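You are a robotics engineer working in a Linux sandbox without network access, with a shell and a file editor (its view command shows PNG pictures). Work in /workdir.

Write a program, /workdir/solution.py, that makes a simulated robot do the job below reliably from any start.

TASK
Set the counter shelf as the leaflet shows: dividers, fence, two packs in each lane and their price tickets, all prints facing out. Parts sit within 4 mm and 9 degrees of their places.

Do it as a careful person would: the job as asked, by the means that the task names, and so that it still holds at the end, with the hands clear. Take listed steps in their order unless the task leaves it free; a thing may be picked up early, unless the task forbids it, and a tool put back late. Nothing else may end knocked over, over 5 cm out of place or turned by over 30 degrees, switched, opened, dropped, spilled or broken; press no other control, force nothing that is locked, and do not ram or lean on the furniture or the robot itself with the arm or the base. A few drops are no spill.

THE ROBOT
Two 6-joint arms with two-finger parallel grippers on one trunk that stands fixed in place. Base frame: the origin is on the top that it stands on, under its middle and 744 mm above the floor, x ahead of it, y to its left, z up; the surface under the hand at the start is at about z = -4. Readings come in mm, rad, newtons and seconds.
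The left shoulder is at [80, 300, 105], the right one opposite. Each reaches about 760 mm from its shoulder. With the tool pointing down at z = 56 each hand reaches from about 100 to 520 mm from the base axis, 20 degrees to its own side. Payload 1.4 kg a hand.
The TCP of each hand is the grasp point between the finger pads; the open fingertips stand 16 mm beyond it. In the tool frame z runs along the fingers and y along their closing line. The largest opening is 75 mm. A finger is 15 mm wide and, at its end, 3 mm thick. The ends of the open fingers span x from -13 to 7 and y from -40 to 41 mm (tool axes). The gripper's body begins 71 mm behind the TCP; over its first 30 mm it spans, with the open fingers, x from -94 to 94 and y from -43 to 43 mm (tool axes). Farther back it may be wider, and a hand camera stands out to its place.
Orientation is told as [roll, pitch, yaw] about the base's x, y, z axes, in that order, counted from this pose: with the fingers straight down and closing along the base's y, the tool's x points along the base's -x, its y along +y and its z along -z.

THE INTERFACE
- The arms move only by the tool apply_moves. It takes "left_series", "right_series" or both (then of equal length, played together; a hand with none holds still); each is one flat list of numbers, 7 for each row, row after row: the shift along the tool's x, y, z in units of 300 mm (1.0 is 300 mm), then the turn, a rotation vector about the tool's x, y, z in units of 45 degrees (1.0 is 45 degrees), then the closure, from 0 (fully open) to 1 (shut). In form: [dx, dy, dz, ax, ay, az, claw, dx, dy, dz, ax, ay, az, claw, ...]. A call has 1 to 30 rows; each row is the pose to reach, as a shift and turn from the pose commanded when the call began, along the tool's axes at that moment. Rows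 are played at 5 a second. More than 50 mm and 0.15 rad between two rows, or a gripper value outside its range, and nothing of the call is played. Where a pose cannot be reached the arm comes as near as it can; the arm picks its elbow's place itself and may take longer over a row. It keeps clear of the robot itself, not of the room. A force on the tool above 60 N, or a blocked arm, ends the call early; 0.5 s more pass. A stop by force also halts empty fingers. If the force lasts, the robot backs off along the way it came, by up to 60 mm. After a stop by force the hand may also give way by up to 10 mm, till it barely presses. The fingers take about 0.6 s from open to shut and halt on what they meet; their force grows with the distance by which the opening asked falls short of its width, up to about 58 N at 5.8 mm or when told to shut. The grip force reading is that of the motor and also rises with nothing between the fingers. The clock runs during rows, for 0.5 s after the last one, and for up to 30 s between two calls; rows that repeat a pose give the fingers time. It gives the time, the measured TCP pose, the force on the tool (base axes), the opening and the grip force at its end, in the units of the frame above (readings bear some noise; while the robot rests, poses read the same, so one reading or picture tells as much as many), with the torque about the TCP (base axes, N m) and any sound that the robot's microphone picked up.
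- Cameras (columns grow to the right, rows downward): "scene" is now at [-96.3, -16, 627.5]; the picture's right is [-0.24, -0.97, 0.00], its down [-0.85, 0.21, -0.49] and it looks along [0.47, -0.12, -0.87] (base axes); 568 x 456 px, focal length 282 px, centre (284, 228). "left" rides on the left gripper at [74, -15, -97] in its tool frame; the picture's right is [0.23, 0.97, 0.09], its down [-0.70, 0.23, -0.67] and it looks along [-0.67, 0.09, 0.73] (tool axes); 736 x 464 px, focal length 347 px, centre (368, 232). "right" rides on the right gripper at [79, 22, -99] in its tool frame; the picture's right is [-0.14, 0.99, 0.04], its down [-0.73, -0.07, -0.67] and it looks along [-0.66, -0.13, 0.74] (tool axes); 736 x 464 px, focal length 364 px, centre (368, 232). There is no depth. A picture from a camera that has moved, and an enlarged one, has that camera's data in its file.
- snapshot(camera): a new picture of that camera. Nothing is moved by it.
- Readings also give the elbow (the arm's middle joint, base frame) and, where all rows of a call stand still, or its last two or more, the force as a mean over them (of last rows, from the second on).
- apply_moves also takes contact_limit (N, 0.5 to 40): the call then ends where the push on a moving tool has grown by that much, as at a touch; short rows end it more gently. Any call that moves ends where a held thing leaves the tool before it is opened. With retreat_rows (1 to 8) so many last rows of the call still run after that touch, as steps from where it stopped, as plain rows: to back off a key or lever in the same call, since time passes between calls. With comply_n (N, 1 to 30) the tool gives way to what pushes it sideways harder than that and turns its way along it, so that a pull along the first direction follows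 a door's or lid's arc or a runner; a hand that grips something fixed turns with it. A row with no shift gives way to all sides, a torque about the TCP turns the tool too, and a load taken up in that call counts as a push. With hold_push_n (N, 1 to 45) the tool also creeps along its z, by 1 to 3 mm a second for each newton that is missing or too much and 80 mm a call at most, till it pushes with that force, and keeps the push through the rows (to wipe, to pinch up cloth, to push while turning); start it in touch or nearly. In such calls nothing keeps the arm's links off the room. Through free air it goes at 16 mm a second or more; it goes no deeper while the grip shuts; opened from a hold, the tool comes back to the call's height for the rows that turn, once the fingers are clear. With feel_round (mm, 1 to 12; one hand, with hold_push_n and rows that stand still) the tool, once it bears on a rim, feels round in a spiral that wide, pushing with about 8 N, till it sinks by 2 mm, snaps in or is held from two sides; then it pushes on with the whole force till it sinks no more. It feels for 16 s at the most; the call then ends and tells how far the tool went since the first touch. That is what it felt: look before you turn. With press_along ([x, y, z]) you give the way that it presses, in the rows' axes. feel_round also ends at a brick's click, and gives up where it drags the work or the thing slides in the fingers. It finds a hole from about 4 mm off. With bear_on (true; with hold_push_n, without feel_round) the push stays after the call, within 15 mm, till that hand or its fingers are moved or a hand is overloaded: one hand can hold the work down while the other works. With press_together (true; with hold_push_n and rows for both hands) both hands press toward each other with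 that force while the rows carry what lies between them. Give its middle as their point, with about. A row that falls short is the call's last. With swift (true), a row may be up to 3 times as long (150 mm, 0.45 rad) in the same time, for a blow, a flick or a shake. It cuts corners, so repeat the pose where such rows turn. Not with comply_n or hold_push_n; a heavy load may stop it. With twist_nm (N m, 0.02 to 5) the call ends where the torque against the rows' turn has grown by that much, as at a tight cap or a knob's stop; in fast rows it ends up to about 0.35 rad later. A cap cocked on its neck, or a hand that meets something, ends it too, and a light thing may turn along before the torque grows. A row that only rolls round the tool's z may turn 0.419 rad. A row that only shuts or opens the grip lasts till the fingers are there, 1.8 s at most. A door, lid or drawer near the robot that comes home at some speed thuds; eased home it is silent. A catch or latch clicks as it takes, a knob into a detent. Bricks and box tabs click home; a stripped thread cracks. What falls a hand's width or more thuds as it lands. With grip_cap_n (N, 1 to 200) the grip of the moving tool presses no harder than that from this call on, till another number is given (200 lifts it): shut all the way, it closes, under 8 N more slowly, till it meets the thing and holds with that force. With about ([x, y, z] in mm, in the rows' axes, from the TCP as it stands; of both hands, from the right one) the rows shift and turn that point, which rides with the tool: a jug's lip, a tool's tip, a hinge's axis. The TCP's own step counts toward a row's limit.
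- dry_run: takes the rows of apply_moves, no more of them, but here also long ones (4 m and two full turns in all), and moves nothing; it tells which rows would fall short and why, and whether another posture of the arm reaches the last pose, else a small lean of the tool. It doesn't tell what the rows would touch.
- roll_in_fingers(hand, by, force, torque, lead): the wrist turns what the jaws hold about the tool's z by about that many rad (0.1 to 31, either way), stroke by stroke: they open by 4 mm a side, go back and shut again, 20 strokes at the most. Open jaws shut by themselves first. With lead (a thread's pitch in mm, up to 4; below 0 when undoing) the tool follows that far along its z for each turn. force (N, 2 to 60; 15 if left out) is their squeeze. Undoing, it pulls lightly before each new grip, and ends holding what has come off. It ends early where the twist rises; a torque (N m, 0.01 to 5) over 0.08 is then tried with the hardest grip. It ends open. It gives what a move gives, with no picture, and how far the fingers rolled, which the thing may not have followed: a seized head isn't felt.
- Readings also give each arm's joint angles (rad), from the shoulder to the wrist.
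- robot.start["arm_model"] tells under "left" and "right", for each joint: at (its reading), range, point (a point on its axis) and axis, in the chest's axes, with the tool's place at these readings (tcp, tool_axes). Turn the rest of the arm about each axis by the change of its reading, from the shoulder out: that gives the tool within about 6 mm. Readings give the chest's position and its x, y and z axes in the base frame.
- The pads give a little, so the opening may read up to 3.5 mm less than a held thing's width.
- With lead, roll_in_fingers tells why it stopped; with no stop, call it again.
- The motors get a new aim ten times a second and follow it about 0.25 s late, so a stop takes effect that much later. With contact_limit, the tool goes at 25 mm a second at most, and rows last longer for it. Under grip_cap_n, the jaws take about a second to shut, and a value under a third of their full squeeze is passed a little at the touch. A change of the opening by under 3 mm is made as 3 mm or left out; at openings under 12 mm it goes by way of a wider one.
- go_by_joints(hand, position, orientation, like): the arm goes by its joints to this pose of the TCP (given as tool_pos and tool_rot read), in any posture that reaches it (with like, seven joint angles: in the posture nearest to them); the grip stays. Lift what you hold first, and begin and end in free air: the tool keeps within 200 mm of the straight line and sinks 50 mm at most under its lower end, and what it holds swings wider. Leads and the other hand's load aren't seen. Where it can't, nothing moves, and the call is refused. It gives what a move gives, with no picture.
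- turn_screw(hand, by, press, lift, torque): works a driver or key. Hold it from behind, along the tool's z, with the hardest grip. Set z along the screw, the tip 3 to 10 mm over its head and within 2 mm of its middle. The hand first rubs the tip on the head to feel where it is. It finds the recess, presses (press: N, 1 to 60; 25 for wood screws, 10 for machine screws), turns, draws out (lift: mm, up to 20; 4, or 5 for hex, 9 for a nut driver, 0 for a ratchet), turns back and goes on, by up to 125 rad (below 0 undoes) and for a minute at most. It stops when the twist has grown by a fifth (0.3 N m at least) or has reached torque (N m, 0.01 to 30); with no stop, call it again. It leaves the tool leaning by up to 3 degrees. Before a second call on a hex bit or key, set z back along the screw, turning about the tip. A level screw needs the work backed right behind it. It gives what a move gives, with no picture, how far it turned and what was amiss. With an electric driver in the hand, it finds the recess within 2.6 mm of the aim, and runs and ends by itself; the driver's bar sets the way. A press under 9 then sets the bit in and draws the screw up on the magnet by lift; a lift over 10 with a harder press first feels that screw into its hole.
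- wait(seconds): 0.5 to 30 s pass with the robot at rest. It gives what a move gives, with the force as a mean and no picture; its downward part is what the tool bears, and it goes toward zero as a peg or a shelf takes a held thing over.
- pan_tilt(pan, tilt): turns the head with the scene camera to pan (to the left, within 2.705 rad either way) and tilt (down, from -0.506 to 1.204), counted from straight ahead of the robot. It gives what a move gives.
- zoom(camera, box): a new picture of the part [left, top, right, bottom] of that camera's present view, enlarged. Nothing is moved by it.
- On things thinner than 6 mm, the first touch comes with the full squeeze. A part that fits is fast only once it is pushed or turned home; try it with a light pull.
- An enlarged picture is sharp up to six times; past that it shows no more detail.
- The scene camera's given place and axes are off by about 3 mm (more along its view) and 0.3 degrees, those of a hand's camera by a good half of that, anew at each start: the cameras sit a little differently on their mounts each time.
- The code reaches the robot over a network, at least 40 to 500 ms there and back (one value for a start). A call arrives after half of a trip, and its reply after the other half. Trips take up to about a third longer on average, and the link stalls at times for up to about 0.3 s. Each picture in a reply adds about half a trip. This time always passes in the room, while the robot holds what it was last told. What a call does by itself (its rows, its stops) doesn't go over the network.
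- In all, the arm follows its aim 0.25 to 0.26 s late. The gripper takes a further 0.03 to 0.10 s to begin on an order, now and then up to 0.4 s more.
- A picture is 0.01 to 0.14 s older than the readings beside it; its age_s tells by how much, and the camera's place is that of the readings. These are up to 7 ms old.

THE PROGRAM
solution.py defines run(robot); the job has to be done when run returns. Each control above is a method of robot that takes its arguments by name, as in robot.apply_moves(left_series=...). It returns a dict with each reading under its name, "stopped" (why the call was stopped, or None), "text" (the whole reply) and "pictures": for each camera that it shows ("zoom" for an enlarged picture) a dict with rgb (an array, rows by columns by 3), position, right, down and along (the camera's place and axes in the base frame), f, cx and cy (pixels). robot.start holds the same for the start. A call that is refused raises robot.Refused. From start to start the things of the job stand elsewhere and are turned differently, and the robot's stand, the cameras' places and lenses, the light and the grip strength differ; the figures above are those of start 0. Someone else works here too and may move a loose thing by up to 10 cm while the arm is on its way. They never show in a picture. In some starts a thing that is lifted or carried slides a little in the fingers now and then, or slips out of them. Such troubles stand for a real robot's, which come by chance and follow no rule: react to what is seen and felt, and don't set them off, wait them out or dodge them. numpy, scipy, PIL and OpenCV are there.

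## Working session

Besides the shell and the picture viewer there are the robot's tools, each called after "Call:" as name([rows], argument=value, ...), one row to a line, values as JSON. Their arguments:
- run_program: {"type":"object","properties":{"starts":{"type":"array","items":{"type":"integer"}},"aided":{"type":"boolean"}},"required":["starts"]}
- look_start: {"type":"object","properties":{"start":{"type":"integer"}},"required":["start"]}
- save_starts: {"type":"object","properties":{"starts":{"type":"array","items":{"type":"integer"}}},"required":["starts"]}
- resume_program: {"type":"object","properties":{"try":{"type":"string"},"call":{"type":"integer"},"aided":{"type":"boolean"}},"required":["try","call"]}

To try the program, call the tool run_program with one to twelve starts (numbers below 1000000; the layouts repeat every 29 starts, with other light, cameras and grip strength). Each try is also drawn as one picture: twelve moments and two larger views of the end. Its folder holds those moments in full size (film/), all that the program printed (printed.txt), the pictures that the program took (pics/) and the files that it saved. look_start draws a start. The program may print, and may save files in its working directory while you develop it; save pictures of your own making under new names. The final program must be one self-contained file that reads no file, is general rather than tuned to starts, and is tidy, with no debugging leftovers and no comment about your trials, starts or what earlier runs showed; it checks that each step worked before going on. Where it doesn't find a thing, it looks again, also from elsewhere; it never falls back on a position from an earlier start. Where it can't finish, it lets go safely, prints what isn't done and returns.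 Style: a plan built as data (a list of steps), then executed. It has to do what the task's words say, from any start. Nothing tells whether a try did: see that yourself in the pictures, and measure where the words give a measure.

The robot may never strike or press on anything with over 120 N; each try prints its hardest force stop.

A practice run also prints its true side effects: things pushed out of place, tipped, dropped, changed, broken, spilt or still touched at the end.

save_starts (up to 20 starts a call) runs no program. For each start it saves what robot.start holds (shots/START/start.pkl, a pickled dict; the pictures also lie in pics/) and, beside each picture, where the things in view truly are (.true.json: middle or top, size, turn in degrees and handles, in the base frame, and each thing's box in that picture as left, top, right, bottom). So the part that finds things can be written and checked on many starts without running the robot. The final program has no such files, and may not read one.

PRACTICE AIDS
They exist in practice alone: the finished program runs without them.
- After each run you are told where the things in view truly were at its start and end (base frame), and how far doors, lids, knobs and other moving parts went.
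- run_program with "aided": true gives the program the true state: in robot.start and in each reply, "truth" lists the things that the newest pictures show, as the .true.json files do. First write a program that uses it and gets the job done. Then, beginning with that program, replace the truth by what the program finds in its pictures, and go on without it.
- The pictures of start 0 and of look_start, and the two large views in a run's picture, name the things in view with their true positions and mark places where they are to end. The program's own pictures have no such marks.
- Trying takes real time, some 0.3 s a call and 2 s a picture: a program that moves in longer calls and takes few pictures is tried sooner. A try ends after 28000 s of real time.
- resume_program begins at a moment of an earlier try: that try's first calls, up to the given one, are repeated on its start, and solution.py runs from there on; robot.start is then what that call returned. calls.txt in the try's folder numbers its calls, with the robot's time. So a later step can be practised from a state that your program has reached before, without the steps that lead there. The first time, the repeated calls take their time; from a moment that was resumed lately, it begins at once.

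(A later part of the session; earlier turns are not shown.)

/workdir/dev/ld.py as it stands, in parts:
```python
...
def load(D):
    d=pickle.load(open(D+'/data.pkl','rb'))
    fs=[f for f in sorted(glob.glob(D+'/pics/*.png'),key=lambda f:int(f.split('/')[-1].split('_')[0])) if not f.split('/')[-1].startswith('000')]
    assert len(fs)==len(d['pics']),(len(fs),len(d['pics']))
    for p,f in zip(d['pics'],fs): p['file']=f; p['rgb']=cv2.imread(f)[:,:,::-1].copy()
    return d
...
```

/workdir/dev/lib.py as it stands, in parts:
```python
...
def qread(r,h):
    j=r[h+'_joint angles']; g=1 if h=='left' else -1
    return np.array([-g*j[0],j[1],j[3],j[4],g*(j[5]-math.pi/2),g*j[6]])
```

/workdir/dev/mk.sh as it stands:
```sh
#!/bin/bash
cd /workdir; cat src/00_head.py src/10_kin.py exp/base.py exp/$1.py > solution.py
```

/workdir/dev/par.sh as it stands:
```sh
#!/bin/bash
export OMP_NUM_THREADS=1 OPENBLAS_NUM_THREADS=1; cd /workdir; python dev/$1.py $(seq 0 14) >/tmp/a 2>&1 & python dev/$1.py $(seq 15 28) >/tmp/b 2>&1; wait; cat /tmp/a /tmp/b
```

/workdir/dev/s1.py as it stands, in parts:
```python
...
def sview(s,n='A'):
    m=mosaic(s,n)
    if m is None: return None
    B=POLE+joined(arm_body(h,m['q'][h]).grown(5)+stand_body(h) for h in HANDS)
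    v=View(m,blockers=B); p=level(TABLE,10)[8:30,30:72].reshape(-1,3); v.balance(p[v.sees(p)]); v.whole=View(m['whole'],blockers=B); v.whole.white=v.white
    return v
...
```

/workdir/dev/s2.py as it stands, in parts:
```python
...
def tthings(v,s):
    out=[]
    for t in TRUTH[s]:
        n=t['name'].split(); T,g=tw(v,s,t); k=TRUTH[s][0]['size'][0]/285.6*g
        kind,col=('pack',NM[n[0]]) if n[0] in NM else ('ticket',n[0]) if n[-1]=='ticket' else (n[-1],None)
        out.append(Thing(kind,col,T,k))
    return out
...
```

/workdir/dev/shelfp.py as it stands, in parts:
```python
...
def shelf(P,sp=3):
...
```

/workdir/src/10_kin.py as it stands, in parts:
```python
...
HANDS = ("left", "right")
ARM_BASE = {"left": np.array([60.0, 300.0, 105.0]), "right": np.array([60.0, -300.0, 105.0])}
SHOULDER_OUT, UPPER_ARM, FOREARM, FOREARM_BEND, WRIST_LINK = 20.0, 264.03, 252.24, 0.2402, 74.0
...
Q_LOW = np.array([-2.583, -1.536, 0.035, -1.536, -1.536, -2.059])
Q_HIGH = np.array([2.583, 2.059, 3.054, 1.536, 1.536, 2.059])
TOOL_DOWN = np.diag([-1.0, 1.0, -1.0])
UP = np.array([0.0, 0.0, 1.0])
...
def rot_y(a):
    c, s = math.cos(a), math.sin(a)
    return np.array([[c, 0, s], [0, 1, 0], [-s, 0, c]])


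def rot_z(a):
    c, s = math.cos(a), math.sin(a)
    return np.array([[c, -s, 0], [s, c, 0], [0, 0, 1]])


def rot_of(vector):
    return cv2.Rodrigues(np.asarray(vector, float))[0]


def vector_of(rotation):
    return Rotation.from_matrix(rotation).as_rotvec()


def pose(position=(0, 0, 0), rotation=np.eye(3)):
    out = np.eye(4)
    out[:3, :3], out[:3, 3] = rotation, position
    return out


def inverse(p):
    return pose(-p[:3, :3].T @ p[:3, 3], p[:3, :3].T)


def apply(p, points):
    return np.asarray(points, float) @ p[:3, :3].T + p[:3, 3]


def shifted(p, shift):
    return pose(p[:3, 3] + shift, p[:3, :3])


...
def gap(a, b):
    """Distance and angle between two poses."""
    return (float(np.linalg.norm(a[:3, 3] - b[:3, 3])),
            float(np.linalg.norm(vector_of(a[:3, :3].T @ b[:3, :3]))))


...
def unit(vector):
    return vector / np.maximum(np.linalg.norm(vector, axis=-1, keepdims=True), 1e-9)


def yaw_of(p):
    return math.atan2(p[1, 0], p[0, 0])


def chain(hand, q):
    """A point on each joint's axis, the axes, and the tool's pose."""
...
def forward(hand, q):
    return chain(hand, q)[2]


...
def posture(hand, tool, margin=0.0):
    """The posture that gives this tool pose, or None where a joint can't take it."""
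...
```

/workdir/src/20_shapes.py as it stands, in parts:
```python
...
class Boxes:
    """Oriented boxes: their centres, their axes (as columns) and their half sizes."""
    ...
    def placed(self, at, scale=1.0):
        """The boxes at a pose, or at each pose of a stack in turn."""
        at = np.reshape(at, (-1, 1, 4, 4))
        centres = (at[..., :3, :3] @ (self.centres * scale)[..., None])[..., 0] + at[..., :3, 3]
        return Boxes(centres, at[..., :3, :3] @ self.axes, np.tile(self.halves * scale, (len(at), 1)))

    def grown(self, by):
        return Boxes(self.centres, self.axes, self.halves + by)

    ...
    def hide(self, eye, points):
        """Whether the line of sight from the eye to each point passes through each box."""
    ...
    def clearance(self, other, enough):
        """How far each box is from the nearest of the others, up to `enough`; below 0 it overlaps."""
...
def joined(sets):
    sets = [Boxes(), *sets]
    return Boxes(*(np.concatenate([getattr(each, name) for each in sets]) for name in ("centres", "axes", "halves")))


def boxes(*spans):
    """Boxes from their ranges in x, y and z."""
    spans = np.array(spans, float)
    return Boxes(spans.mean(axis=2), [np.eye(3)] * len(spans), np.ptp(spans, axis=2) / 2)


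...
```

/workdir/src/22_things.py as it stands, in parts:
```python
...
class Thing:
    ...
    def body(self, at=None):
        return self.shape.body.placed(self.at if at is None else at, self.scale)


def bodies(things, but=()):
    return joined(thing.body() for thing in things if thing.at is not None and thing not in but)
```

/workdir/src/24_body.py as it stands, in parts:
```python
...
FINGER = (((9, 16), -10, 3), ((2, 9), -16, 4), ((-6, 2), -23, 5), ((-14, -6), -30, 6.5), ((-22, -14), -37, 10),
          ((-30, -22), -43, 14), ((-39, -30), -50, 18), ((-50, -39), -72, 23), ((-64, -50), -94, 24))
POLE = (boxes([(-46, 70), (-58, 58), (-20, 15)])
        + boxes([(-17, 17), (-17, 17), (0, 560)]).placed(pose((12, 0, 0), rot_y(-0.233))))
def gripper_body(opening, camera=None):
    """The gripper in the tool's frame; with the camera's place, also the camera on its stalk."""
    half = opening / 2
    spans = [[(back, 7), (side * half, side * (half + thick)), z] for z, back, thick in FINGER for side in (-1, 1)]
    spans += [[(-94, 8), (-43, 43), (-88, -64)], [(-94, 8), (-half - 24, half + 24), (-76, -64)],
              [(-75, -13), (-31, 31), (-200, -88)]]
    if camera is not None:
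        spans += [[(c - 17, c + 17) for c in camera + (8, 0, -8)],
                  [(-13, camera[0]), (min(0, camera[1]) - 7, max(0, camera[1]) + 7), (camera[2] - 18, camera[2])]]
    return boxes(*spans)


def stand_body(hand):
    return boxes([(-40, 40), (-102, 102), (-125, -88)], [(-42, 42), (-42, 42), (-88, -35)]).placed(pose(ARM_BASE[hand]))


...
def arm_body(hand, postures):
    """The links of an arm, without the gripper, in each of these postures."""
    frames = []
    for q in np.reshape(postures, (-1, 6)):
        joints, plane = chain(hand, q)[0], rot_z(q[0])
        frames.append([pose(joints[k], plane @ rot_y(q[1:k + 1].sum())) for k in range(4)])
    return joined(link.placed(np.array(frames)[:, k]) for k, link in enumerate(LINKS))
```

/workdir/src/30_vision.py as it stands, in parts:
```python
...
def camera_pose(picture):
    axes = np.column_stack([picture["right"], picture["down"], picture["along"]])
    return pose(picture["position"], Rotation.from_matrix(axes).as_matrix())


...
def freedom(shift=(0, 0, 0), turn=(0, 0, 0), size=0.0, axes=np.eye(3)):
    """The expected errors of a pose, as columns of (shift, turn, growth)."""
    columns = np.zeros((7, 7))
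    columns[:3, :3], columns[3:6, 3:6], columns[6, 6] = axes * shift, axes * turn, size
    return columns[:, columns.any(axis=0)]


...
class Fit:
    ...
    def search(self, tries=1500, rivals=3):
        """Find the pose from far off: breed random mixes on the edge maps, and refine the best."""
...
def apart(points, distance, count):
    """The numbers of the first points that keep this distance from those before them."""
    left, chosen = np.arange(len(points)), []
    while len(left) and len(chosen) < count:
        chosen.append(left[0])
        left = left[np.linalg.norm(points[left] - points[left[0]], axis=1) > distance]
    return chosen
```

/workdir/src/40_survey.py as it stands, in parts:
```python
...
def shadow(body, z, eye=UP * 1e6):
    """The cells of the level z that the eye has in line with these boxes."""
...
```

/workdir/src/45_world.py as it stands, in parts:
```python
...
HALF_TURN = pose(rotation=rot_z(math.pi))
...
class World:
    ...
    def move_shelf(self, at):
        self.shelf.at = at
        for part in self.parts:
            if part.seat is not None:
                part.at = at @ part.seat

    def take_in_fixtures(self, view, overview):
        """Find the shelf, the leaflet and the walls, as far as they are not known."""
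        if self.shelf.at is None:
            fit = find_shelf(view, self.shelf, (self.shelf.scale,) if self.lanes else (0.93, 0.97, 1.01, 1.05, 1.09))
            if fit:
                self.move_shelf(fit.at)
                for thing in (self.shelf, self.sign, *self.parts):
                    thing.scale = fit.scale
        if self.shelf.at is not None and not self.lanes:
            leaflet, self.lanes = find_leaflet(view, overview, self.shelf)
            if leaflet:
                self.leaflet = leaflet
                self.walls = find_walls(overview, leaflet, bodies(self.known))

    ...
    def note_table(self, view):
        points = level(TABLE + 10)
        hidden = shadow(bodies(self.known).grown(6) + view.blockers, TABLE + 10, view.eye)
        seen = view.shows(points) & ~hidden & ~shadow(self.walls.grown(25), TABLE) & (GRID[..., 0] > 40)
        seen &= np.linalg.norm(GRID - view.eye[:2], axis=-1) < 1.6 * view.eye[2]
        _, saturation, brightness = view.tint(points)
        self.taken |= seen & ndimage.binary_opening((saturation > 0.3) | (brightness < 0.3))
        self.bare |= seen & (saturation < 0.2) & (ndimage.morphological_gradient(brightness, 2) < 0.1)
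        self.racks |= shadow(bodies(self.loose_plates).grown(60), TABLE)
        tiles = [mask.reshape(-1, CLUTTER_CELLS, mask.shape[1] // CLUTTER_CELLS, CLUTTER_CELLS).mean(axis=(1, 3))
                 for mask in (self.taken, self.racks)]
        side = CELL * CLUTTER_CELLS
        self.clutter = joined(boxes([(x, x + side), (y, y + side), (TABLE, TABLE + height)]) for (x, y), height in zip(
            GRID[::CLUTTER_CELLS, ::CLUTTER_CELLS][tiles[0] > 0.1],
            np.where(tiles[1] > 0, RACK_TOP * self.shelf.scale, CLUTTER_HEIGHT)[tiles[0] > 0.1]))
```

```bash
cd /workdir
cat > src/50_arm.py <<'E'


# ---------------------------------------------------------------------------
# An arm, and where it truly is
# ---------------------------------------------------------------------------

# Expected errors: joint zeros (6), sag of shoulder and elbow (2), place (3), lean (2) and
# scale of the stand, place (3) and turn (3) of the camera on its bracket.
ERROR_SPREAD = np.repeat([0.03, 0.006, 7.0, 0.003, 0.008, 1.3, 0.003], [6, 2, 3, 2, 1, 3, 3])


class Arm:
    """Maps between postures as read and tool poses in the world, and learns that map from its camera."""

    def __init__(self, hand, mount):
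        self.hand, self.mount, self.base = hand, mount, ARM_BASE[hand]
        self.errors, self.spread = np.zeros(len(ERROR_SPREAD)), np.diag(ERROR_SPREAD)
        self.slack = np.eye(4)
        self.sightings = 0
        self.q = None

    @staticmethod
    def bend(q, errors):
        upper, fore = math.sin(q[1]), math.sin(q[1] + q[2] - FOREARM_BEND)
        return errors[:6] + (0, errors[6] * (upper + 0.7 * fore), errors[7] * fore, 0, 0, 0)

    def tool(self, q, errors=None):
        errors = self.errors if errors is None else errors
        tool, lean = forward(self.hand, q + self.bend(q, errors)), rot_of((*errors[11:13], 0))
        position = self.base + errors[8:11] + (1 + errors[13]) * lean @ (tool[:3, 3] - self.base)
        return self.slack @ pose(position, lean @ tool[:3, :3])

    def camera(self, q, errors=None):
        errors = self.errors if errors is None else errors
        return self.tool(q, errors) @ self.mount @ pose(errors[14:17], rot_of(errors[17:20]))

    def reach(self, tool, margin=0.0):
        """The posture that brings the tool to this pose, or None."""
        tool, lean = inverse(self.slack) @ tool, rot_of((*self.errors[11:13], 0))
        position = self.base + lean.T @ (tool[:3, 3] - self.base - self.errors[8:11]) / (1 + self.errors[13])
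        bent = posture(self.hand, pose(position, lean.T @ tool[:3, :3]), -0.2)
        if bent is None:
            return None
        q = bent - self.bend(bent - self.errors[:6], self.errors)
        return q if min((q - Q_LOW).min(), (Q_HIGH - q).min()) >= margin else None

    def reach_leaning(self, tool, pivot, most, margin=0.03):
        """As reach, but the tool may lean outward about the pivot, by as little as will do."""
        across = unit(np.cross(tool[:3, 3] - self.base, UP))
        for lean in np.arange(0, most + 1e-6, 0.025):
            q = self.reach(pose(pivot, rot_of(lean * across)) @ pose(-pivot) @ tool, margin)
            if q is not None:
                return q
        return None

    def doubt(self, q):
        """How the world may seem shifted and turned about the TCP, for each column of the spread."""
        camera, tcp = self.camera(q), self.tool(q)[:3, 3]
        moves = [camera @ inverse(self.camera(q, self.errors + 0.01 * column)) for column in self.spread.T]
        return np.array([[*(apply(move, tcp) - tcp), *vector_of(move[:3, :3]), 0] for move in moves]).T / 0.01

    def locate(self, view, q, scenery, blockers=Boxes()):
        """Fit the known scenery to the hand's view and learn from it. Returns whether it fitted."""
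        self.slack = np.eye(4)
        view.move_to(self.camera(q))
        loose = np.hstack([self.doubt(q), freedom((1.3,) * 3, (0.003,) * 3)])
        ways, sizes, mixes = np.linalg.svd(loose, full_matrices=False)
        fit = Fit([view], scenery, np.eye(4), 1.0, (ways * sizes)[:, :6], self.tool(q)[:3, 3], blockers)
        fit.search(5000 if self.sightings < 4 else 800)
        if fit.support < 0.45 or fit.seen < 80:
            return False
        count = len(self.errors)
        self.errors = self.errors + self.spread @ (fit.mix @ mixes[:6])[:count]
        left = np.linalg.inv(np.eye(count + 6) + loose.T @ fit.information @ loose)
        self.spread = self.spread @ np.linalg.cholesky(left[:count, :count])
        view.move_to(inverse(fit.at) @ view.at)
        self.slack = view.at @ inverse(self.camera(q))
        self.sightings += 1
        return True
E
cat > src/60_plan.py <<'E'


# ---------------------------------------------------------------------------
# Choosing grips and routes
# ---------------------------------------------------------------------------

PARKED = np.array([0, -0.6, 1.5, -0.2, 0, 0])
STRETCHED = np.array([0, 0.2, 0.8, -0.2, 0, 0])
READY = np.array([0, -0.45, 1.5, 1.2, 0, 0])
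FINGERTIP = np.array([0.0, 0.0, 15.0])
# How deep the fingertips go down a part's faces, and how far off its middle.
GRIP_DEPTHS = {"pack": (22, 16), "divider": (20, 15), "fence": (16,), "ticket": (15,)}
GRIP_OFFSETS = {"pack": (0, -9, 9), "divider": (0, -14, 14, -28, 28), "fence": (-15, 15, -34, 34), "ticket": (0, -10, 10)}
# How much wider than the part the fingers stand to take it and to let it go.
TAKE_GAP, LEAVE_GAP = 12.0, 6.0
# How high over its rest a part is clear of what guides it, and how high it hovers.
ENTRY_HEIGHT = {"pack": 50.0, "divider": 32.0, "fence": 17.0, "ticket": 14.0}
HOVER_HEIGHT = {"pack": 72.0, "divider": 56.0, "fence": 58.0, "ticket": 44.0}


@dataclass(eq=False)
class Grip:
    tool: np.ndarray  # the tool's pose in the part's frame
    width: float
    depth: float
    cost: float


def grips_on(part):
    half, out = part.half, []
    for closing, flip, tilt, offset, depth in itertools.product(
            (0, 1) if part.kind == "pack" else (1,), (-1, 1), np.radians((0, -12, 12, -24, 24, -36, 36, -46, 46)),
            GRIP_OFFSETS[part.kind], GRIP_DEPTHS[part.kind]):
        y, along = flip * np.eye(3)[closing], np.eye(3)[1 - closing]
        z = along * math.sin(tilt) - UP * math.cos(tilt)
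        tip = along * (offset + 7 * math.sin(tilt)) + UP * (half[2] - depth)
        out.append(Grip(pose(tip - FINGERTIP[2] * z, np.column_stack([np.cross(y, z), y, z])), 2 * half[closing], depth,
                        1.5 * tilt ** 2 + abs(offset) / 30 + (GRIP_DEPTHS[part.kind][0] - depth) / 8))
    return out


@dataclass(eq=False)
class Site:
    """A pose in which a part rests, and the way in which it keeps off its neighbours while it hovers."""
    at: np.ndarray
    aside: np.ndarray = (0.0, 0.0, 0.0)

    def tools(self, arm, part, grip, tool=None, margin=0.03):
        """The postures at rest, clear of the part, and with the part at its entry and hovering; or None."""
        tool = self.at @ grip.tool if tool is None else tool
        foot = self.at[:3, 3] - UP * part.half[2]
        shifts = (0 * UP, UP * (grip.depth + 20), UP * ENTRY_HEIGHT[part.kind] + 0.15 * np.array(self.aside),
                  UP * HOVER_HEIGHT[part.kind] + self.aside)
        postures = []
        for shift, pivot in zip(shifts, (foot, apply(tool, FINGERTIP), foot, foot)):
            postures.append(arm.reach_leaning(shifted(tool, shift), pivot + shift, shift[2] / 260, margin))
            if postures[-1] is None:
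                return None
        return np.array(postures)


class Room:
    """The room that one arm has among the things, the walls and the rest of the robot."""

    def __init__(self, world, arms, arm, but=()):
        self.arm = arm
        self.things = bodies(world.known, but)
        self.fixed = self.things + world.clutter + world.walls + boxes([(-150, 1000), (-1500, 1500), (-60, TABLE)])
        self.robot = POLE.grown(13) + joined(stand_body(other.hand) + arm_body(other.hand, PARKED)
                                             for other in arms if other is not arm)

    def gaps(self, postures, opening, load=Boxes()):
        """For each posture, by how much the load, fingers, hand, links and the robot itself are clear enough."""
        arm, count = self.arm, len(postures)
        tools = np.array([arm.tool(q) for q in postures])
        bent = np.array([q + arm.bend(q, arm.errors) for q in postures])
        gripper, fingers = gripper_body(opening, arm.mount[:3, 3]), 2 * len(FINGER)
        hand, links = (gripper + load).placed(tools), arm_body(arm.hand, bent).placed(pose(arm.errors[8:11]))
        near = hand.clearance(self.fixed + self.robot.grown(15), 60).reshape(count, -1)
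        own = []
        for q in postures:
            rest = stand_body(arm.hand) + arm_body(arm.hand, q)[:3]
            apart_by = (gripper + load).placed(forward(arm.hand, q)).clearance(rest, 80)
            apart_by[len(gripper) - 2:] += 10
            hub = chain(arm.hand, q)[0][4] - arm.base
            own.append(min(apart_by.min() - 17, hub @ rot_z(q[0])[:, 0] - 65))
        return np.column_stack([near[:, len(gripper):].min(axis=1, initial=60), near[:, :fingers].min(axis=1),
                                near[:, fingers:len(gripper)].min(axis=1) - 3,
                                links.clearance(self.fixed + self.robot, 70).reshape(count, -1)[:, 1:].min(axis=1) - 15,
                                own])

    def site_cost(self, part, grip, site, gap_at_rest):
        """How awkward it is to have the part at this site in this grip; infinite if it can't be done."""
        postures = site.tools(self.arm, part, grip, margin=0.05)
        if postures is None:
            return math.inf
        held = part.body(inverse(grip.tool))
        gaps = self.gaps(postures, grip.width + gap_at_rest, held)
        gaps[:2, 0], gaps[2, 0] = 60, gaps[2, 0] + 6
        least = gaps.min(axis=0)
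        if least.min() < 0:
            return math.inf
        outline = apply(site.at, part.shape.rows[::12, :3] * part.scale) + UP * ENTRY_HEIGHT[part.kind]
        hidden = self.things.hide(self.arm.camera(postures[2])[:3, 3], outline).any(axis=1).mean()
        to_limits = np.minimum(postures[0] - Q_LOW, Q_HIGH - postures[0])
        tight = np.concatenate([1 - least / (10, 3, 14, 40, 15), 1 - to_limits / 0.25]).clip(0)
        stretch = np.linalg.norm(site.at[:2, 3] - self.arm.base[:2]) - 330
        return float(2 * tight @ tight + 2 * hidden + (stretch / 250) ** 2)

    def route(self, start, goal, opening, load=Boxes(), margin=22.0):
        """Postures that lead from start to goal clear of everything, or None."""
        ends = np.minimum(self.gaps([start, goal], opening, load), (margin,) * 4 + (5,))

        def raised(q, by):
            return q - by * np.array([0, 1.0, 0.3 * (q[2] > 1.9), 0, 0, 0])

        ways = [[raised(start, a), raised(goal, b)]
                for a, b in sorted(itertools.product((0, 0.18, 0.36, 0.6), repeat=2), key=sum)]
        for via, a, b in itertools.product((READY, (READY + PARKED) / 2, PARKED), (0.3, 0.1, 0), (0.3, 0.1, 0)):
            ways.append([raised(start, a), np.r_[start[0], via[1:5], start[5]], np.r_[goal[0], via[1:5], goal[5]],
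                         raised(goal, b)])
        best = (-math.inf, None)
        for way in ways:
            corners = [start, *way, goal]
            path = np.vstack([start, *(steps_between(self.arm.hand, a, b) for a, b in zip(corners, corners[1:]))])
            moved = np.cumsum(np.r_[0, 300 * np.linalg.norm(np.diff(path, axis=0)[:, :4], axis=1)])[:, None]
            wanted = np.minimum(np.minimum(ends[0] + 0.1 * moved, ends[1] + 0.1 * (moved[-1] - moved)),
                                (margin,) * 4 + (5,))
            share = ((self.gaps(path, opening, load) - wanted) / np.maximum(wanted, 4)).min()
            if share > -0.1:
                return path
            best = max(best, (share, path), key=lambda each: each[0])
        return best[1] if best[0] > -0.6 else None


def steps_between(hand, start, goal):
    """Postures on the way from start to goal, each within one row of the last."""
    count = math.ceil(np.abs(goal - start).max() / 0.13)
    while True:
        path = np.linspace(start, goal, count + 1)
        tools = [forward(hand, q) for q in path]
        over = max((max(np.divide(gap(a, b), (36, 0.13))) for a, b in zip(tools, tools[1:])), default=0)
        if over <= 1:
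            return path[1:]
        count = math.ceil(count * over)
E
cat > src/80_job.py <<'E'


# ---------------------------------------------------------------------------
# The plan
# ---------------------------------------------------------------------------

@dataclass(eq=False)
class Step:
    """One part to be put at (x, y) of the shelf, turned by yaw."""
    kind: str
    colour: str
    x: float
    y: float
    yaw: float = 0.0
    part: Thing = None

    def seat(self, part):
        """The part's pose in the shelf's frame."""
        return pose(np.array([self.x, self.y, SHELF_FLOOR]) * part.scale + UP * part.half[2], rot_z(self.yaw))


def build_plan(lanes):
    """The leaflet's steps. In each row the low packs go first, so that the fingers find room beside the others."""
    lane_x = {colour: (lane - 1.5) * LANE_PITCH for lane, colour in enumerate(lanes)}
    plan = [Step("divider", None, x, DIVIDER_Y, math.pi / 2) for x in (-LANE_PITCH, 0, LANE_PITCH)]
    plan += [Step("fence", None, 0, FENCE_Y)]
    plan += [Step("pack", colour, lane_x[colour], y) for y in (BACK_ROW_Y, FRONT_ROW_Y)
             for colour in sorted(lanes, key=PACK_HEIGHT.get)]
    return plan + [Step("ticket", colour, lane_x[colour], TICKET_Y) for colour in lanes]
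E
cat /tmp/w1.txt
cat > dev/p1.py <<'E'
from s3 import *
def setup(s):
    W=pickle.load(open(f'dev/cache/w{s}.pkl','rb')); v=sview(s); TT=tthings(v,s); d=(W.shelf.at-TT[0].at)[:3,3]
    for t in TT[1:]:
        P=[p for p in W.parts if (t.kind,t.colour)==(p.kind,p.colour)]
        if not P: continue
        p=min(P,key=lambda p:40 if p.at is None else np.linalg.norm((t.at-p.at)[:2,3]+d[:2]))
        p.at=shifted(t.at,d); p.at[2,3]=TABLE+p.half[2]+6*p.scale*(p.kind!='pack')
    st=pickle.load(open(f'shots/{s}/start.pkl','rb'))
    arms=[Arm(h,inverse(forward(h,qread(st,h)))@camera_pose(st['pictures'][h])) for h in HANDS]
    for a in arms: a.q=PARKED
    return W,arms
if __name__=='__main__':
  for s in map(int,sys.argv[1:]):
    W,arms=setup(s); o=f'{s:2d} {math.degrees(yaw_of(W.shelf.at)):4.0f} '; t0=time.time()
    for st in build_plan(W.lanes):
        p=[p for p in W.parts if (p.kind,p.colour)==(st.kind,st.colour) and p.seat is None][0]
        site=Site(W.shelf.at@st.seat(p),-14*W.shelf.at[:3,1]); G=grips_on(p)
        R=[Room(W,arms,a,[p]) for a in arms]
        put=np.array([[r.site_cost(p,g,site,LEAVE_GAP) for g in G] for r in R]); take=np.array([[r.site_cost(p,g,Site(p.at),TAKE_GAP) for g in G] for r in R]); gc=np.array([g.cost for g in G])
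        c=(put+take+gc).min(); o+=f'{p.kind[0]}'+('PUT' if put.min()>99 else 'TAK' if take.min()>99 else 'rel' if c>99 else f'{c:3.1f}')+' '
        p.seat=st.seat(p); W.move_shelf(W.shelf.at)
    print(o,round(time.time()-t0),flush=True)
E
dev/par.sh p1
```

```text
 0  176 d3.8 d1.7 d1.5 f3.1 prel p1.6 p3.7 p1.9 prel prel p2.8 pTAK trel tTAK trel t2.6  20
 1  129 drel d1.4 d1.0 f3.7 p2.0 p1.1 p0.8 prel p0.4 p0.7 prel prel t1.5 tPUT t1.8 t2.1  12
 2  103 drel d3.4 d2.9 f2.0 prel prel p1.7 prel p1.4 p0.7 prel p1.0 t1.3 t2.0 t0.9 t0.6  11
 3  -99 d1.2 d1.1 drel f4.1 prel prel prel p0.9 p1.2 p0.5 p0.7 p0.4 trel tPUT t1.7 t2.0  10
 4   88 drel drel drel fTAK p1.9 p1.2 prel p1.1 p0.7 prel prel p4.0 t3.1 tPUT trel t3.2  9
 5  -89 drel drel d2.9 f1.2 prel prel p0.8 prel p1.6 prel prel p0.5 t0.4 t3.3 t0.9 t2.0  8
 6  -97 d0.8 drel drel f0.6 p2.7 p0.9 p0.9 prel p3.1 p0.2 p0.5 prel t3.1 tPUT t2.0 t2.3  10
 7  -79 d1.3 d1.5 d2.5 f0.7 prel p1.1 prel p1.0 prel prel p0.2 p0.4 t0.6 tPUT t1.8 t2.2  12
 8 -107 drel drel d1.9 f1.1 prel prel prel p2.3 prel p0.1 p0.0 p0.0 t0.4 t1.1 t0.8 trel  10
 9  -95 d3.1 d3.5 d1.9 f0.6 prel p1.8 p1.2 p1.0 p4.2 p0.3 p0.5 p0.3 t0.9 trel t1.4 t1.4  9
10  -64 d1.3 d1.2 d1.7 f0.6 prel p2.7 pTAK p1.1 p0.5 p1.1 p1.5 p0.4 t0.2 t1.1 t0.7 t0.6  11
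11  -85 d3.0 d4.2 d0.9 f2.2 p2.3 prel pTAK p0.9 prel prel p1.3 prel t0.4 tPUT t1.7 t1.6  10
12  -91 d0.9 d0.8 d1.2 f0.8 prel prel prel p1.3 prel p0.7 p0.4 p0.0 t0.4 t1.3 trel t0.8  10
13    1 d1.5 d0.8 d1.1 f0.9 p4.1 p0.7 p1.0 prel p0.1 p2.2 p0.6 p0.3 trel trel t0.4 t1.4  10
14 -115 d3.3 d3.6 d4.5 f2.5 p1.3 prel p0.6 prel prel prel p0.8 p0.5 t2.4 t1.9 t1.1 t0.9  9
15  -97 d3.2 d3.1 d3.2 f2.7 p3.0 pTAK p1.5 prel prel prel p0.3 p0.8 t1.6 t2.6 t1.9 t1.7  18
16  -71 d0.7 d1.9 d1.6 f0.7 p3.4 prel prel prel p0.4 p0.3 p0.7 prel t0.7 t1.8 t0.7 trel  11
17  -86 d0.7 d0.7 d0.7 f0.9 prel prel prel prel p0.9 p0.8 prel p1.0 t0.4 trel trel t1.6  8
18  -90 drel drel d3.2 f0.7 prel prel prel p2.0 p1.9 prel p0.9 pTAK t0.7 trel t2.1 trel  8
19  -78 d1.2 d1.8 d0.9 f2.7 prel p0.8 prel p1.3 p0.3 prel pTAK p0.0 t6.3 tPUT t2.1 t2.2  10
20  -71 d1.6 d1.0 drel f0.6 p2.5 p0.8 p0.8 prel p0.8 p0.2 p1.4 p0.4 t0.4 t1.7 t1.0 t1.1  10
21  -89 d0.9 d1.1 d0.9 f0.7 prel p0.7 prel prel p0.5 p0.9 p0.2 p0.9 trel t2.8 t1.5 t1.0  10
22  -94 d0.9 d8.0 drel f0.7 prel p1.0 prel prel prel p0.8 p2.2 p0.3 t1.4 trel trel t1.0  10
23  -83 d0.9 d1.6 d3.0 f0.9 p1.6 prel p1.7 prel p1.2 prel prel p1.5 t0.7 t2.4 t3.7 t1.7  10
24  -97 d0.9 d1.1 d1.4 f0.9 prel p0.9 p1.9 prel p0.2 prel p0.6 p0.8 t0.8 tPUT t2.6 t2.4  9
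25  -68 d1.0 d2.0 d1.0 f0.6 prel prel prel p1.0 p0.4 prel prel p1.1 trel tPUT t1.0 t1.4  11
26  -94 d1.1 drel drel f1.2 p1.3 p1.0 prel p1.0 p0.3 p1.0 p0.3 p1.1 trel tPUT t2.1 t2.5  9
27 -101 d3.5 d0.8 d0.8 f0.8 prel p0.8 p2.4 prel p0.2 p0.0 p0.1 p0.1 t1.7 tPUT t2.1 trel  10
28 -177 d2.0 d1.7 d2.7 f2.4 prel p1.6 p2.3 p1.8 prel p1.9 pTAK p1.9 t1.8 t2.0 t2.3 t3.7  10
```

```bash
cd /workdir && cat /tmp/w1.txt; sed -i 's/\[(-94, 8), (-43, 43), (-88, -64)\]/[(-94, 8), (-43, 43), (-90, -70)]/' src/24_body.py && sed -i 's/"ticket": (15,)}/"ticket": (15, 12)}/' src/60_plan.py && cat > dev/p2.py <<'E'
from p1 import *
for s in map(int,sys.argv[1:]):
    W,arms=setup(s)
    for p in W.parts:
        G=grips_on(p); R=[Room(W,arms,a,[p]) for a in arms]
        if any(r.site_cost(p,g,Site(p.at),TAKE_GAP)<99 for g in G for r in R): continue
        best=[]
        for r in R:
            for g in G:
                Q=Site(p.at).tools(r.arm,p,g,margin=.05)
                if Q is None: continue
                gp=r.gaps(Q,g.width+TAKE_GAP,p.body(inverse(g.tool))); gp[:2,0]=60; best.append((gp.min(),gp.min(0).round(),gp.argmin(0)))
        print(s,p,p.at[:2,3].round(),[int(np.linalg.norm(p.at[:2,3]-a.base[:2])) for a in arms],sum(a.reach(p.at@g.tool,.05) is not None for a in arms for g in G),len(best),max(best,key=lambda e:e[0],default=[0])[1:])
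E
dev/par.sh p2
```

```text
 0  176 d3.8 d1.7 d1.5 f3.1 prel p1.6 p3.7 p1.9 prel prel p2.8 pTAK trel tTAK trel t2.6  20
15  -97 d3.2 d3.1 d3.2 f2.7 p3.0 pTAK p1.5 prel prel prel p0.3 p0.8 t1.6 t2.6 t1.9 t1.7  18
0 yellow pack [ -18. -232.] [537, 103] 104 36 (array([50., 46., 57., 26., -6.]), array([2, 0, 0, 0, 0]))
0 yellow ticket [ 154. -315.] [622, 94] 90 84 (array([  2.,   4.,  25.,   2., -13.]), array([2, 0, 0, 3, 2]))
4 fence [206.  80.] [264, 407] 56 55 (array([-0.,  8.,  5., 27., 54.]), array([2, 0, 0, 3, 2]))
10 orange pack [150. 239.] [108, 546] 151 48 (array([-7., -3., -1., 33., 63.]), array([3, 0, 0, 3, 0]))
11 orange pack [ 132. -130.] [435, 184] 213 174 (array([-4.,  9., 21., 31., 42.]), array([2, 0, 0, 0, 0]))
15 blue pack [171. 325.] [113, 635] 133 32 (array([15., -7., -3., 30., 63.]), array([3, 0, 0, 0, 0]))
18 yellow pack [139. 389.] [119, 693] 127 29 (array([44., 32., 57., 49., -9.]), array([2, 0, 0, 0, 0]))
19 orange pack [ 442. -157.] [595, 407] 106 106 (array([ 1., -2., 15., 30., 63.]), array([3, 0, 0, 1, 0]))
28 orange pack [ 160. -238.] [547, 117] 147 45 (array([50., 56., 53., 49., -6.]), array([2, 0, 0, 0, 0]))
```

```bash
cd /workdir && cat > src/60_plan.py <<'E'


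# ---------------------------------------------------------------------------
# Choosing grips and routes
# ---------------------------------------------------------------------------

PARKED = np.array([0, -0.6, 1.5, -0.2, 0, 0])
STRETCHED = np.array([0, 0.2, 0.8, -0.2, 0, 0])
READY = np.array([0, -0.45, 1.5, 1.2, 0, 0])
FINGERTIP = np.array([0.0, 0.0, 15.0])
# How deep the fingertips go down a part's faces, and how far off its middle.
GRIP_DEPTHS = {"pack": (22, 16), "divider": (20, 15), "fence": (16,), "ticket": (15, 12)}
GRIP_OFFSETS = {"pack": (0, 9), "divider": (0, 14, 28), "fence": (15, 34), "ticket": (0, 10)}
# How much wider than the part the open fingers stand, at the least and at the most.
LEAST_PLAY, MOST_PLAY = 7.0, 18.0
# How high over its seat a part is clear of what guides it there.
ENTRY_HEIGHT = {"pack": 50.0, "divider": 32.0, "fence": 17.0, "ticket": 14.0}


@dataclass(eq=False)
class Grip:
    tool: np.ndarray  # the tool's pose in the part's frame
    width: float
    depth: float
    cost: float


def grips_on(part):
    half, out = part.half, []
    for closing, flip, tilt, offset, depth in itertools.product(
            (0, 1) if part.kind == "pack" else (1,), (-1, 1), np.radians((0, -12, 12, -24, 24, -36, 36, -46, 46)),
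            {side * offset for offset in GRIP_OFFSETS[part.kind] for side in (-1, 1)}, GRIP_DEPTHS[part.kind]):
        y, along = flip * np.eye(3)[closing], np.eye(3)[1 - closing]
        z = along * math.sin(tilt) - UP * math.cos(tilt)
        tip = along * (offset + 7 * math.sin(tilt)) + UP * (half[2] - depth)
        out.append(Grip(pose(tip - FINGERTIP[2] * z, np.column_stack([np.cross(y, z), y, z])), 2 * half[closing], depth,
                        1.5 * tilt ** 2 + abs(offset) / 30 + (GRIP_DEPTHS[part.kind][0] - depth) / 8))
    return out


class Site:
    """A pose in which a part rests, with the shifts to its entry and to where it hovers clear of its neighbours."""

    def __init__(self, world, part, at, in_shelf=False):
        self.at, self.in_shelf = at, in_shelf
        self.foot = np.array([*at[:2, 3], part.body(at).corners()[..., 2].min()])
        self.entry = UP * (ENTRY_HEIGHT[part.kind] if in_shelf else 17.0) * part.scale
        ways = np.array([(aside * math.cos(turn), aside * math.sin(turn), up) for up in (8, 22, 40)
                         for aside in (0, 12, 24) for turn in np.arange(8) * math.pi / 4 + yaw_of(at)])
        others = bodies(world.known, [part]) + world.clutter + joined(map(stand_body, HANDS))
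        start, half, end = (part.body([shifted(at, self.entry + share * way) for way in ways]).clearance(others, 18)
                            for share in (0, 0.5, 1))
        merit = end + 3 * np.minimum(half - start, 0) - 0.12 * ways[:, 2] - 0.25 * np.hypot(*ways[:, :2].T)
        self.hover = self.entry + ways[merit.argmax()]

    def postures(self, arm, grip, margin):
        """The postures at rest, with the fingers clear of the part, at the entry and hovering; or None."""
        tool, out = self.at @ grip.tool, []
        for shift, pivot in ((0 * UP, self.foot), (UP * (grip.depth + 20), apply(tool, FINGERTIP)),
                             (self.entry, self.foot), (self.hover, self.foot)):
            out.append(arm.reach_leaning(shifted(tool, shift), pivot + shift, shift[2] / 260, margin))
            if out[-1] is None:
                return None
        return np.array(out)


class Room:
    """The room that one arm has among the things, the walls and the rest of the robot."""

    def __init__(self, world, arm, but=()):
        self.arm, other = arm, HANDS[arm.hand == "left"]
        self.things = bodies(world.known, but)
        self.fixed = self.things + world.clutter + world.walls + boxes([(-150, 1000), (-1500, 1500), (-60, TABLE)])
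        self.robot = POLE.grown(13) + stand_body(other) + arm_body(other, PARKED)

    def gaps(self, postures, opening, load=Boxes()):
        """For each posture, by how much the load, the fingers, the hand, the links and the robot itself are clear."""
        arm, count = self.arm, len(postures)
        gripper, fingers = gripper_body(opening, arm.mount[:3, 3]), 2 * len(FINGER)
        near = (gripper + load).placed([arm.tool(q) for q in postures]).clearance(self.fixed, 60).reshape(count, -1)
        links = arm_body(arm.hand, [q + arm.bend(q, arm.errors) for q in postures]).placed(pose(arm.errors[8:11]))
        links = links.clearance(self.fixed + self.robot, 70).reshape(count, -1)
        margins, own = np.repeat([17, 7, 4], [len(gripper) - 2, 2, len(load)]), []
        for q in postures:
            joints, _, tool = chain(arm.hand, q)
            rest = stand_body(arm.hand) + arm_body(arm.hand, q)[:3] + self.robot
            own.append(min(((gripper + load).placed(tool).clearance(rest, 40) - margins).min(),
                           (joints[4] - arm.base) @ rot_z(q[0])[:, 0] - 48))
        return np.column_stack([near[:, len(gripper):].min(axis=1, initial=60), near[:, :fingers].min(axis=1),
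                                near[:, fingers:len(gripper)].min(axis=1) - 3, links[:, 1:].min(axis=1) - 15, own])

    def site_cost(self, part, grip, site):
        """How awkward it is to have the part at this site in this grip; infinite if it can't be done."""
        postures = site.postures(self.arm, grip, 0.05)
        if postures is None:
            return math.inf
        gaps = self.gaps(postures, grip.width + LEAST_PLAY, part.body(inverse(grip.tool)))
        gaps[:3, 0] = 60
        least = gaps.min(axis=0)
        if least.min() < 0:
            return math.inf
        outline = apply(site.at, part.shape.rows[::12, :3] * part.scale) + site.entry
        hidden = self.things.hide(self.arm.camera(postures[2])[:3, 3], outline).any(axis=1).mean()
        to_limits = np.minimum(postures[0] - Q_LOW, Q_HIGH - postures[0])
        tight = np.concatenate([1 - least / (10, 5, 14, 40, 20), 1 - to_limits / 0.25]).clip(0)
        stretch = np.linalg.norm(site.at[:2, 3] - self.arm.base[:2]) - 330
        return float(2 * tight @ tight + 2 * hidden + (stretch / 250) ** 2)

    def route(self, start, goal, opening, load=Boxes(), margin=22.0):
        """Postures that lead from start to goal clear of everything, or None."""
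        margins = (margin,) * 4 + (5,)
        ends = np.minimum(self.gaps([start, goal], opening, load), margins)

        def raised(q, by):
            return q - by * np.array([0, 0.3, 1.0, 0, 0, 0] if q[2] > 2.0 else [0, 1.0, 0, 0, 0, 0])

        ways = [[raised(start, a), raised(goal, b)]
                for a, b in sorted(itertools.product((0, 0.2, 0.4, 0.65), repeat=2), key=sum)]
        for via, a, b in itertools.product((READY, (READY + PARKED) / 2, PARKED), (0.3, 0), (0.3, 0)):
            ways.append([raised(start, a), np.r_[start[0], via[1:5], start[5]], np.r_[goal[0], via[1:5], goal[5]],
                         raised(goal, b)])
        best = (-0.6, None)
        for way in ways:
            corners = [start, *way, goal]
            path = np.vstack([start, *(np.linspace(a, b, 1 + math.ceil(np.abs(b - a) @ LEVERS / 30))[1:]
                                       for a, b in zip(corners, corners[1:]))])
            moved = np.cumsum(np.r_[0, np.abs(np.diff(path, axis=0)) @ LEVERS])[:, None]
            wanted = np.minimum(np.minimum(ends[0] + 0.08 * moved, ends[1] + 0.08 * (moved[-1] - moved)), margins)
            share = math.inf
            for first in range(min(4, len(path))):
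                some = slice(first, None, 4)
                short = (self.gaps(path[some], opening, load) - wanted[some]) / np.maximum(wanted[some], 4)
                share = min(share, short.min())
                if share < best[0]:
                    break
            if share > -0.1:
                return corners
            best = max(best, (share, corners), key=lambda each: each[0])
        return best[1]


@dataclass(eq=False)
class Move:
    """A part to be taken in a grip at one site and left at another."""
    arm: Arm
    part: Thing
    grip: Grip
    source: Site
    target: Site
    cost: float

    def has_routes(self, world):
        take, put = (site.postures(self.arm, self.grip, 0.05) for site in (self.source, self.target))
        load = self.part.body(inverse(self.grip.tool))
        return (Room(world, self.arm, [self.part]).route(take[3], put[3], self.grip.width, load) is not None
                and Room(world, self.arm).route(self.arm.q, take[1], self.grip.width + LEAST_PLAY) is not None)


def best_of_each_sort(options):
    """Of (cost, room, grip, site), the cheapest for each arm, site and rough turn of the tool."""
    sorts = {}
    for option in sorted(options, key=lambda each: each[0]):
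        cost, room, grip, site = option
        if cost < math.inf:
            sorts.setdefault((room, site, *np.sign(grip.tool[:3, 1:3].round(2)).ravel()), option)
    return list(sorts.values())


def relay_moves(world, part, takes, puts):
    """Moves to a free spot of the table, from where a hand can take the part as its place needs it."""
    takes, puts, guesses = best_of_each_sort(takes), best_of_each_sort(puts), []

    def rough(option, at):
        cost, room, grip, _ = option
        q = room.arm.reach(at @ grip.tool, 0.2)
        stretch = np.linalg.norm(at[:2, 3] - room.arm.base[:2]) - 330
        return math.inf if q is None else cost + grip.cost + (stretch / 250) ** 2 + 0.1 * q[5] ** 2

    for (spot, space), yaw in itertools.product(world.free_spots(part) if takes and puts else (), range(0, 360, 30)):
        at = pose((*spot, TABLE + part.half[2]), rot_z(math.radians(yaw)))
        pair = [min(((rough(option, at), option) for option in options), key=lambda each: each[0])
                for options in (takes, puts)]
        guesses.append((pair[0][0] + pair[1][0] + 12 / space, at, pair[0][1], pair[1][1]))
    moves = []
    for guess, at, take, put in sorted(guesses, key=lambda each: each[0])[:60]:
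        if guess < math.inf and len(moves) < 8:
            site = Site(world, part, at)
            cost = guess + sum(room.site_cost(part, grip, site) for _, room, grip, _ in (take, put))
            if cost < math.inf:
                moves.append(Move(take[1].arm, part, take[2], take[3], site, cost + (1.5 if part.kind == "pack" else 5)))
    return moves


def choose_move(world, arms, parts, seat):
    """The best move that brings one of these parts to its seat in the shelf, or to a spot on the way there."""
    moves, options = [], []
    for part in parts:
        source, grips = Site(world, part, part.at, world.in_shelf(part)), grips_on(part)
        targets = [Site(world, part, world.shelf.at @ seat @ turn, True)
                   for turn in (np.eye(4), HALF_TURN)[:1 + (part.kind == "divider")]]
        rooms = [Room(world, arm, [part]) for arm in arms]
        takes, *puts = ([(room.site_cost(part, grip, site), room, grip, site) for room in rooms for grip in grips]
                        for site in (source, *targets))
        moves += [Move(room.arm, part, grip, source, target, take[0] + cost + grip.cost)
                  for each in puts for take, (cost, room, grip, target) in zip(takes, each) if take[0] + cost < math.inf]
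        options.append((part, takes, sum(puts, [])))

    def best(moves):
        return next((move for move in sorted(moves, key=lambda each: each.cost)[:6] if move.has_routes(world)), None)

    direct = best(moves)
    if direct and direct.cost < 3.5:
        return direct
    relay = best([move for option in options for move in relay_moves(world, *option)])
    return min(filter(None, (direct, relay)), key=lambda each: each.cost, default=None)
E
python - <<'E'
s=open('src/10_kin.py').read()
s=s.replace("TOOL_DOWN = ","LEVERS = np.array([400.0, 400.0, 320.0, 240.0, 180.0, 120.0])\nTOOL_DOWN = ",1)
s+='''

def steps_between(hand, start, goal):
    """Postures on the way from start to goal, each within one row of the last."""
    count = math.ceil(np.abs(goal - start).max() / 0.13)
    while True:
        path = np.linspace(start, goal, count + 1)
        tools = [forward(hand, q) for q in path]
        over = max((max(np.divide(gap(a, b), (36, 0.13))) for a, b in zip(tools, tools[1:])), default=0)
        if over <= 1:
            return path[1:]
        count = math.ceil(count * over)
'''
open('src/10_kin.py','w').write(s)
s=open('src/24_body.py').read()
a=s.index('LINKS = ')
s=s[:a]+'''# The boxes of the links, each in the frame of the joint that carries it.
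LINKS = boxes([(-30, 55), (-45, 45), (-45, 35)],
              [(-30, 30), (-30, 30), (30, 230)], [(-36, 36), (-42, 42), (228, 300)],
              [(-90, 0), (-42, 42), (-25, 90)], [(-88, -32), (-28, 28), (90, 215)], [(-93, -27), (-40, 40), (212, 278)],
              [(-122, -30), (-33, 33), (30, 107)])
LINK_JOINTS = [0, 1, 1, 2, 2, 2, 3]


def arm_body(hand, postures):
    """The links of an arm, without the gripper, in each of these postures."""
    frames = []
    for q in np.reshape(postures, (-1, 6)):
        joints, plane = chain(hand, q)[0], rot_z(q[0])
        frames.append([pose(joints[k], plane @ rot_y(q[1:k + 1].sum())) for k in range(4)])
    frames = np.array(frames)[:, LINK_JOINTS]
    return Boxes((frames[..., :3, :3] @ LINKS.centres[..., None])[..., 0] + frames[..., :3, 3],
                 frames[..., :3, :3], np.tile(LINKS.halves, (len(frames), 1)))
'''
open('src/24_body.py','w').write(s)
s=open('src/45_world.py').read()
s=s.replace('''    def take_in_fixtures''','''    def in_shelf(self, part):
        return bool(np.all(np.abs(apply(inverse(self.shelf.at), part.at[:3, 3])[:2]) < self.shelf.half[:2]))

    def free_spots(self, part):
        """Spots of bare table where the part can stand in any turn, each with the space that is left round it."""
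        free = ndimage.binary_closing(self.bare, iterations=2) & ~self.taken
        free &= ~shadow(bodies(self.known, [part]) + self.clutter, TABLE)
        space = CELL * ndimage.distance_transform_edt(free)[::8, ::8] - np.hypot(*part.half[:2])
        spots, space = GRID[::8, ::8][space > 6], space[space > 6]
        stretch = [np.abs(np.linalg.norm(spots - base[:2], axis=1) - 330) for base in ARM_BASE.values()]
        chosen = set()
        for awkward in (*stretch, np.maximum(*stretch)):
            order = np.argsort(awkward / 100 + 20 / space)
            chosen.update(order[apart(spots[order], 45, 8)])
        return [(spots[k], space[k]) for k in chosen]

    def take_in_fixtures''')
s=s.replace('''        self.racks |=''','''        self.bare |= shadow(bodies(part for part in self.parts if part.kind == "pack").grown(8), TABLE)
        self.racks |=''')
open('src/45_world.py','w').write(s)
s=open('dev/p1.py').read()
a=s.index("    for st in build_plan")
s=s[:a]+'''    for st in build_plan(W.lanes):
        P=[p for p in W.parts if (p.kind,p.colour)==(st.kind,st.colour) and p.seat is None]; o+=st.kind[0]
        for n in range(3):
            m=choose_move(W,arms,P,st.seat(P[0]))
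            if m is None: o+='NONE'; p=P[0]; break
            p=m.part; p.at=m.target.at; o+=m.arm.hand[0].upper()
            for a in arms: a.q=PARKED
            m.arm.q=m.target.postures(m.arm,m.grip,.05)[1]
            if m.target.in_shelf: o+=f'{m.cost:.0f}'; break
        o+=' '; p.seat=st.seat(p); W.move_shelf(W.shelf.at)
    print(o,round(time.time()-t0),flush=True)
'''
open('dev/p1.py','w').write(s)
E
dev/par.sh w1 | awk 'NF>4'; dev/par.sh p1
```

```text
0 B 7  35  MISS(yellow ticket) MISS(blue ticket)
7 B 10  127  MISS(red pack)
11 B 8  136  OFF(divider 10 -1 m0.82)
19 B 10  103  MISS(orange pack)
 0  176 dR2 dL2 dL2 fR1 pRR2 pL2 pR1 pR1 pLR0 pLR0 pR2 pNONE tRR0 tNONE tRR0 tR2  25
 1  129 dR2 dL2 dLL1 fNONE pR1 pR1 pL1 pLR1 pR0 pL1 pRR0 pLR1 tR1 tR1 tR1 tR1  29
 2  103 dR1 dR2 dL2 fNONE pR2 pR1 pR2 pR2 pLR1 pL3 pRR1 pLR0 tR1 tR1 tR1 tR1  25
 3  -99 dR1 dR1 dR3 fR5 pL2 pRR1 pR1 pR1 pRR0 pRR0 pRR0 pR0 tRR0 tRR1 tNONE tNONE  40
 4   88 dL1 dLL1 dL3 fNONE pL2 pL1 pLL1 pR1 pL1 pLL0 pLL0 pRR0 tR2 tRR2 tL2 tL1  29
 5  -89 dL7 dLL1 dLL1 fL1 pRL2 pR5 pL1 pLL1 pNONE pLL0 pRR1 pRL1 tL0 tL2 tL1 tL1  24
 6  -97 dL1 dLL1 dLL1 fR1 pR2 pL1 pR1 pLL1 pL3 pL0 pR0 pRR0 tR3 tL5 tR1 tR1  25
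 7  -79 dL1 dRR1 dR3 fR1 pRR1 pR1 pR1 pR1 pLL0 pL2 pLR0 pL0 tR0 tR1 tR1 tR1  31
 8 -107 dL2 dLL1 dLR1 fL2 pRL2 pL1 pL1 pL1 pRL1 pLL0 pL1 pL1 tL0 tL1 tL1 tRL0  27
 9  -95 dL2 dL4 dL5 fL1 pLL2 pL1 pL2 pR1 pRL1 pL1 pR1 pL1 tR1 tR1 tR1 tR1  21
10  -64 dL1 dR1 dR2 fR1 pL2 pL2 pRR1 pR1 pL1 pR3 pRR0 pR1 tR0 tR1 tR1 tR1  24
11  -85 dR3 dR3 dR4 fR2 pR2 pLR1 pRR1 pR1 pRR0 pLR0 pRR0 pRR0 tR0 tRRR tRRR tR1  40
12  -91 dR1 dR1 dR1 fR2 pLL2 pRR1 pR1 pR1 pRR1 pR1 pLR0 pL1 tR1 tR1 tRR1 tR1  27
13    1 dR1 dR1 dR1 fR2 pR2 pR1 pR1 pL3 pNONE pR3 pR1 pRR0 tRR0 tRR1 tR1 tR1  22
14 -115 dR1 dR2 dRR2 fR3 pR2 pRR1 pR1 pR1 pRR1 pRR0 pNONE pRR0 tRR0 tRR1 tNONE tNONE  44
15  -97 dL1 dL1 dL2 fL2 pR3 pLR1 pR1 pR1 pRR1 pLL1 pL2 pLL0 tR1 tR1 tR1 tR1  19
16  -71 dL1 dL1 dL2 fL1 pL2 pL1 pR1 pRL1 pR1 pRL0 pLR0 pL1 tL1 tR1 tR1 tL6  22
17  -86 dR1 dR1 dR1 fR1 pRR2 pR1 pRR1 pR2 pLR1 pR1 pRR0 pR3 tR0 tR2 tR2 tR1  21
18  -90 dLL1 dL3 dLL1 fL1 pLL2 pRR1 pL2 pR2 pNONE pL3 pL2 pLL0 tL1 tL2 tR2 tRL0  28
19  -78 dR1 dR1 dR2 fR3 pR1 pR1 pRR1 pR1 pR2 pLR0 pR4 pR0 tR2 tRR2 tR1 tR1  26
20  -71 dL1 dR1 dLR1 fR1 pR2 pR1 pR1 pL1 pL1 pR0 pR2 pRL0 tR0 tR1 tR1 tR1  24
21  -89 dL1 dR1 dR1 fR1 pR4 pR1 pR1 pR1 pLR1 pLR0 pLR0 pRR0 tRR0 tR2 tR1 tRRR  30
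22  -94 dL1 dLL1 dLL1 fL1 pLL2 pR1 pLL1 pL1 pLL1 pL1 pL2 pRL0 tLLL tRL1 tRR1 tR1  38
23  -83 dL1 dL2 dL3 fR1 pR2 pRR1 pR2 pRR1 pL2 pR4 pLR0 pR1 tR0 tR1 tR2 tR1  25
24  -97 dL1 dL1 dL2 fR1 pL2 pR1 pL2 pL1 pR1 pLL1 pR0 pRR0 tR1 tR2 tR1 tR1  18
25  -68 dL1 dL2 dRR1 fR1 pR2 pLR1 pRR1 pL2 pRR1 pRR0 pRR0 pNONE tR1 tR1 tR0 tR0  29
26  -94 dL1 dLL1 dLL1 fR1 pL1 pR1 pRR1 pL1 pR1 pL1 pR0 pR1 tRR0 tR1 tR1 tR1  22
27 -101 dL1 dL1 dL4 fL1 pL1 pL1 pR1 pL1 pL2 pL0 pR0 pRL1 tRL1 tL2 tL1 tRR1  24
28 -177 dL2 dL2 dL4 fR2 pLR4 pL2 pR2 pR1 pLR2 pR1 pRR0 pR2 tR2 tR1 tR2 tR2  25
```

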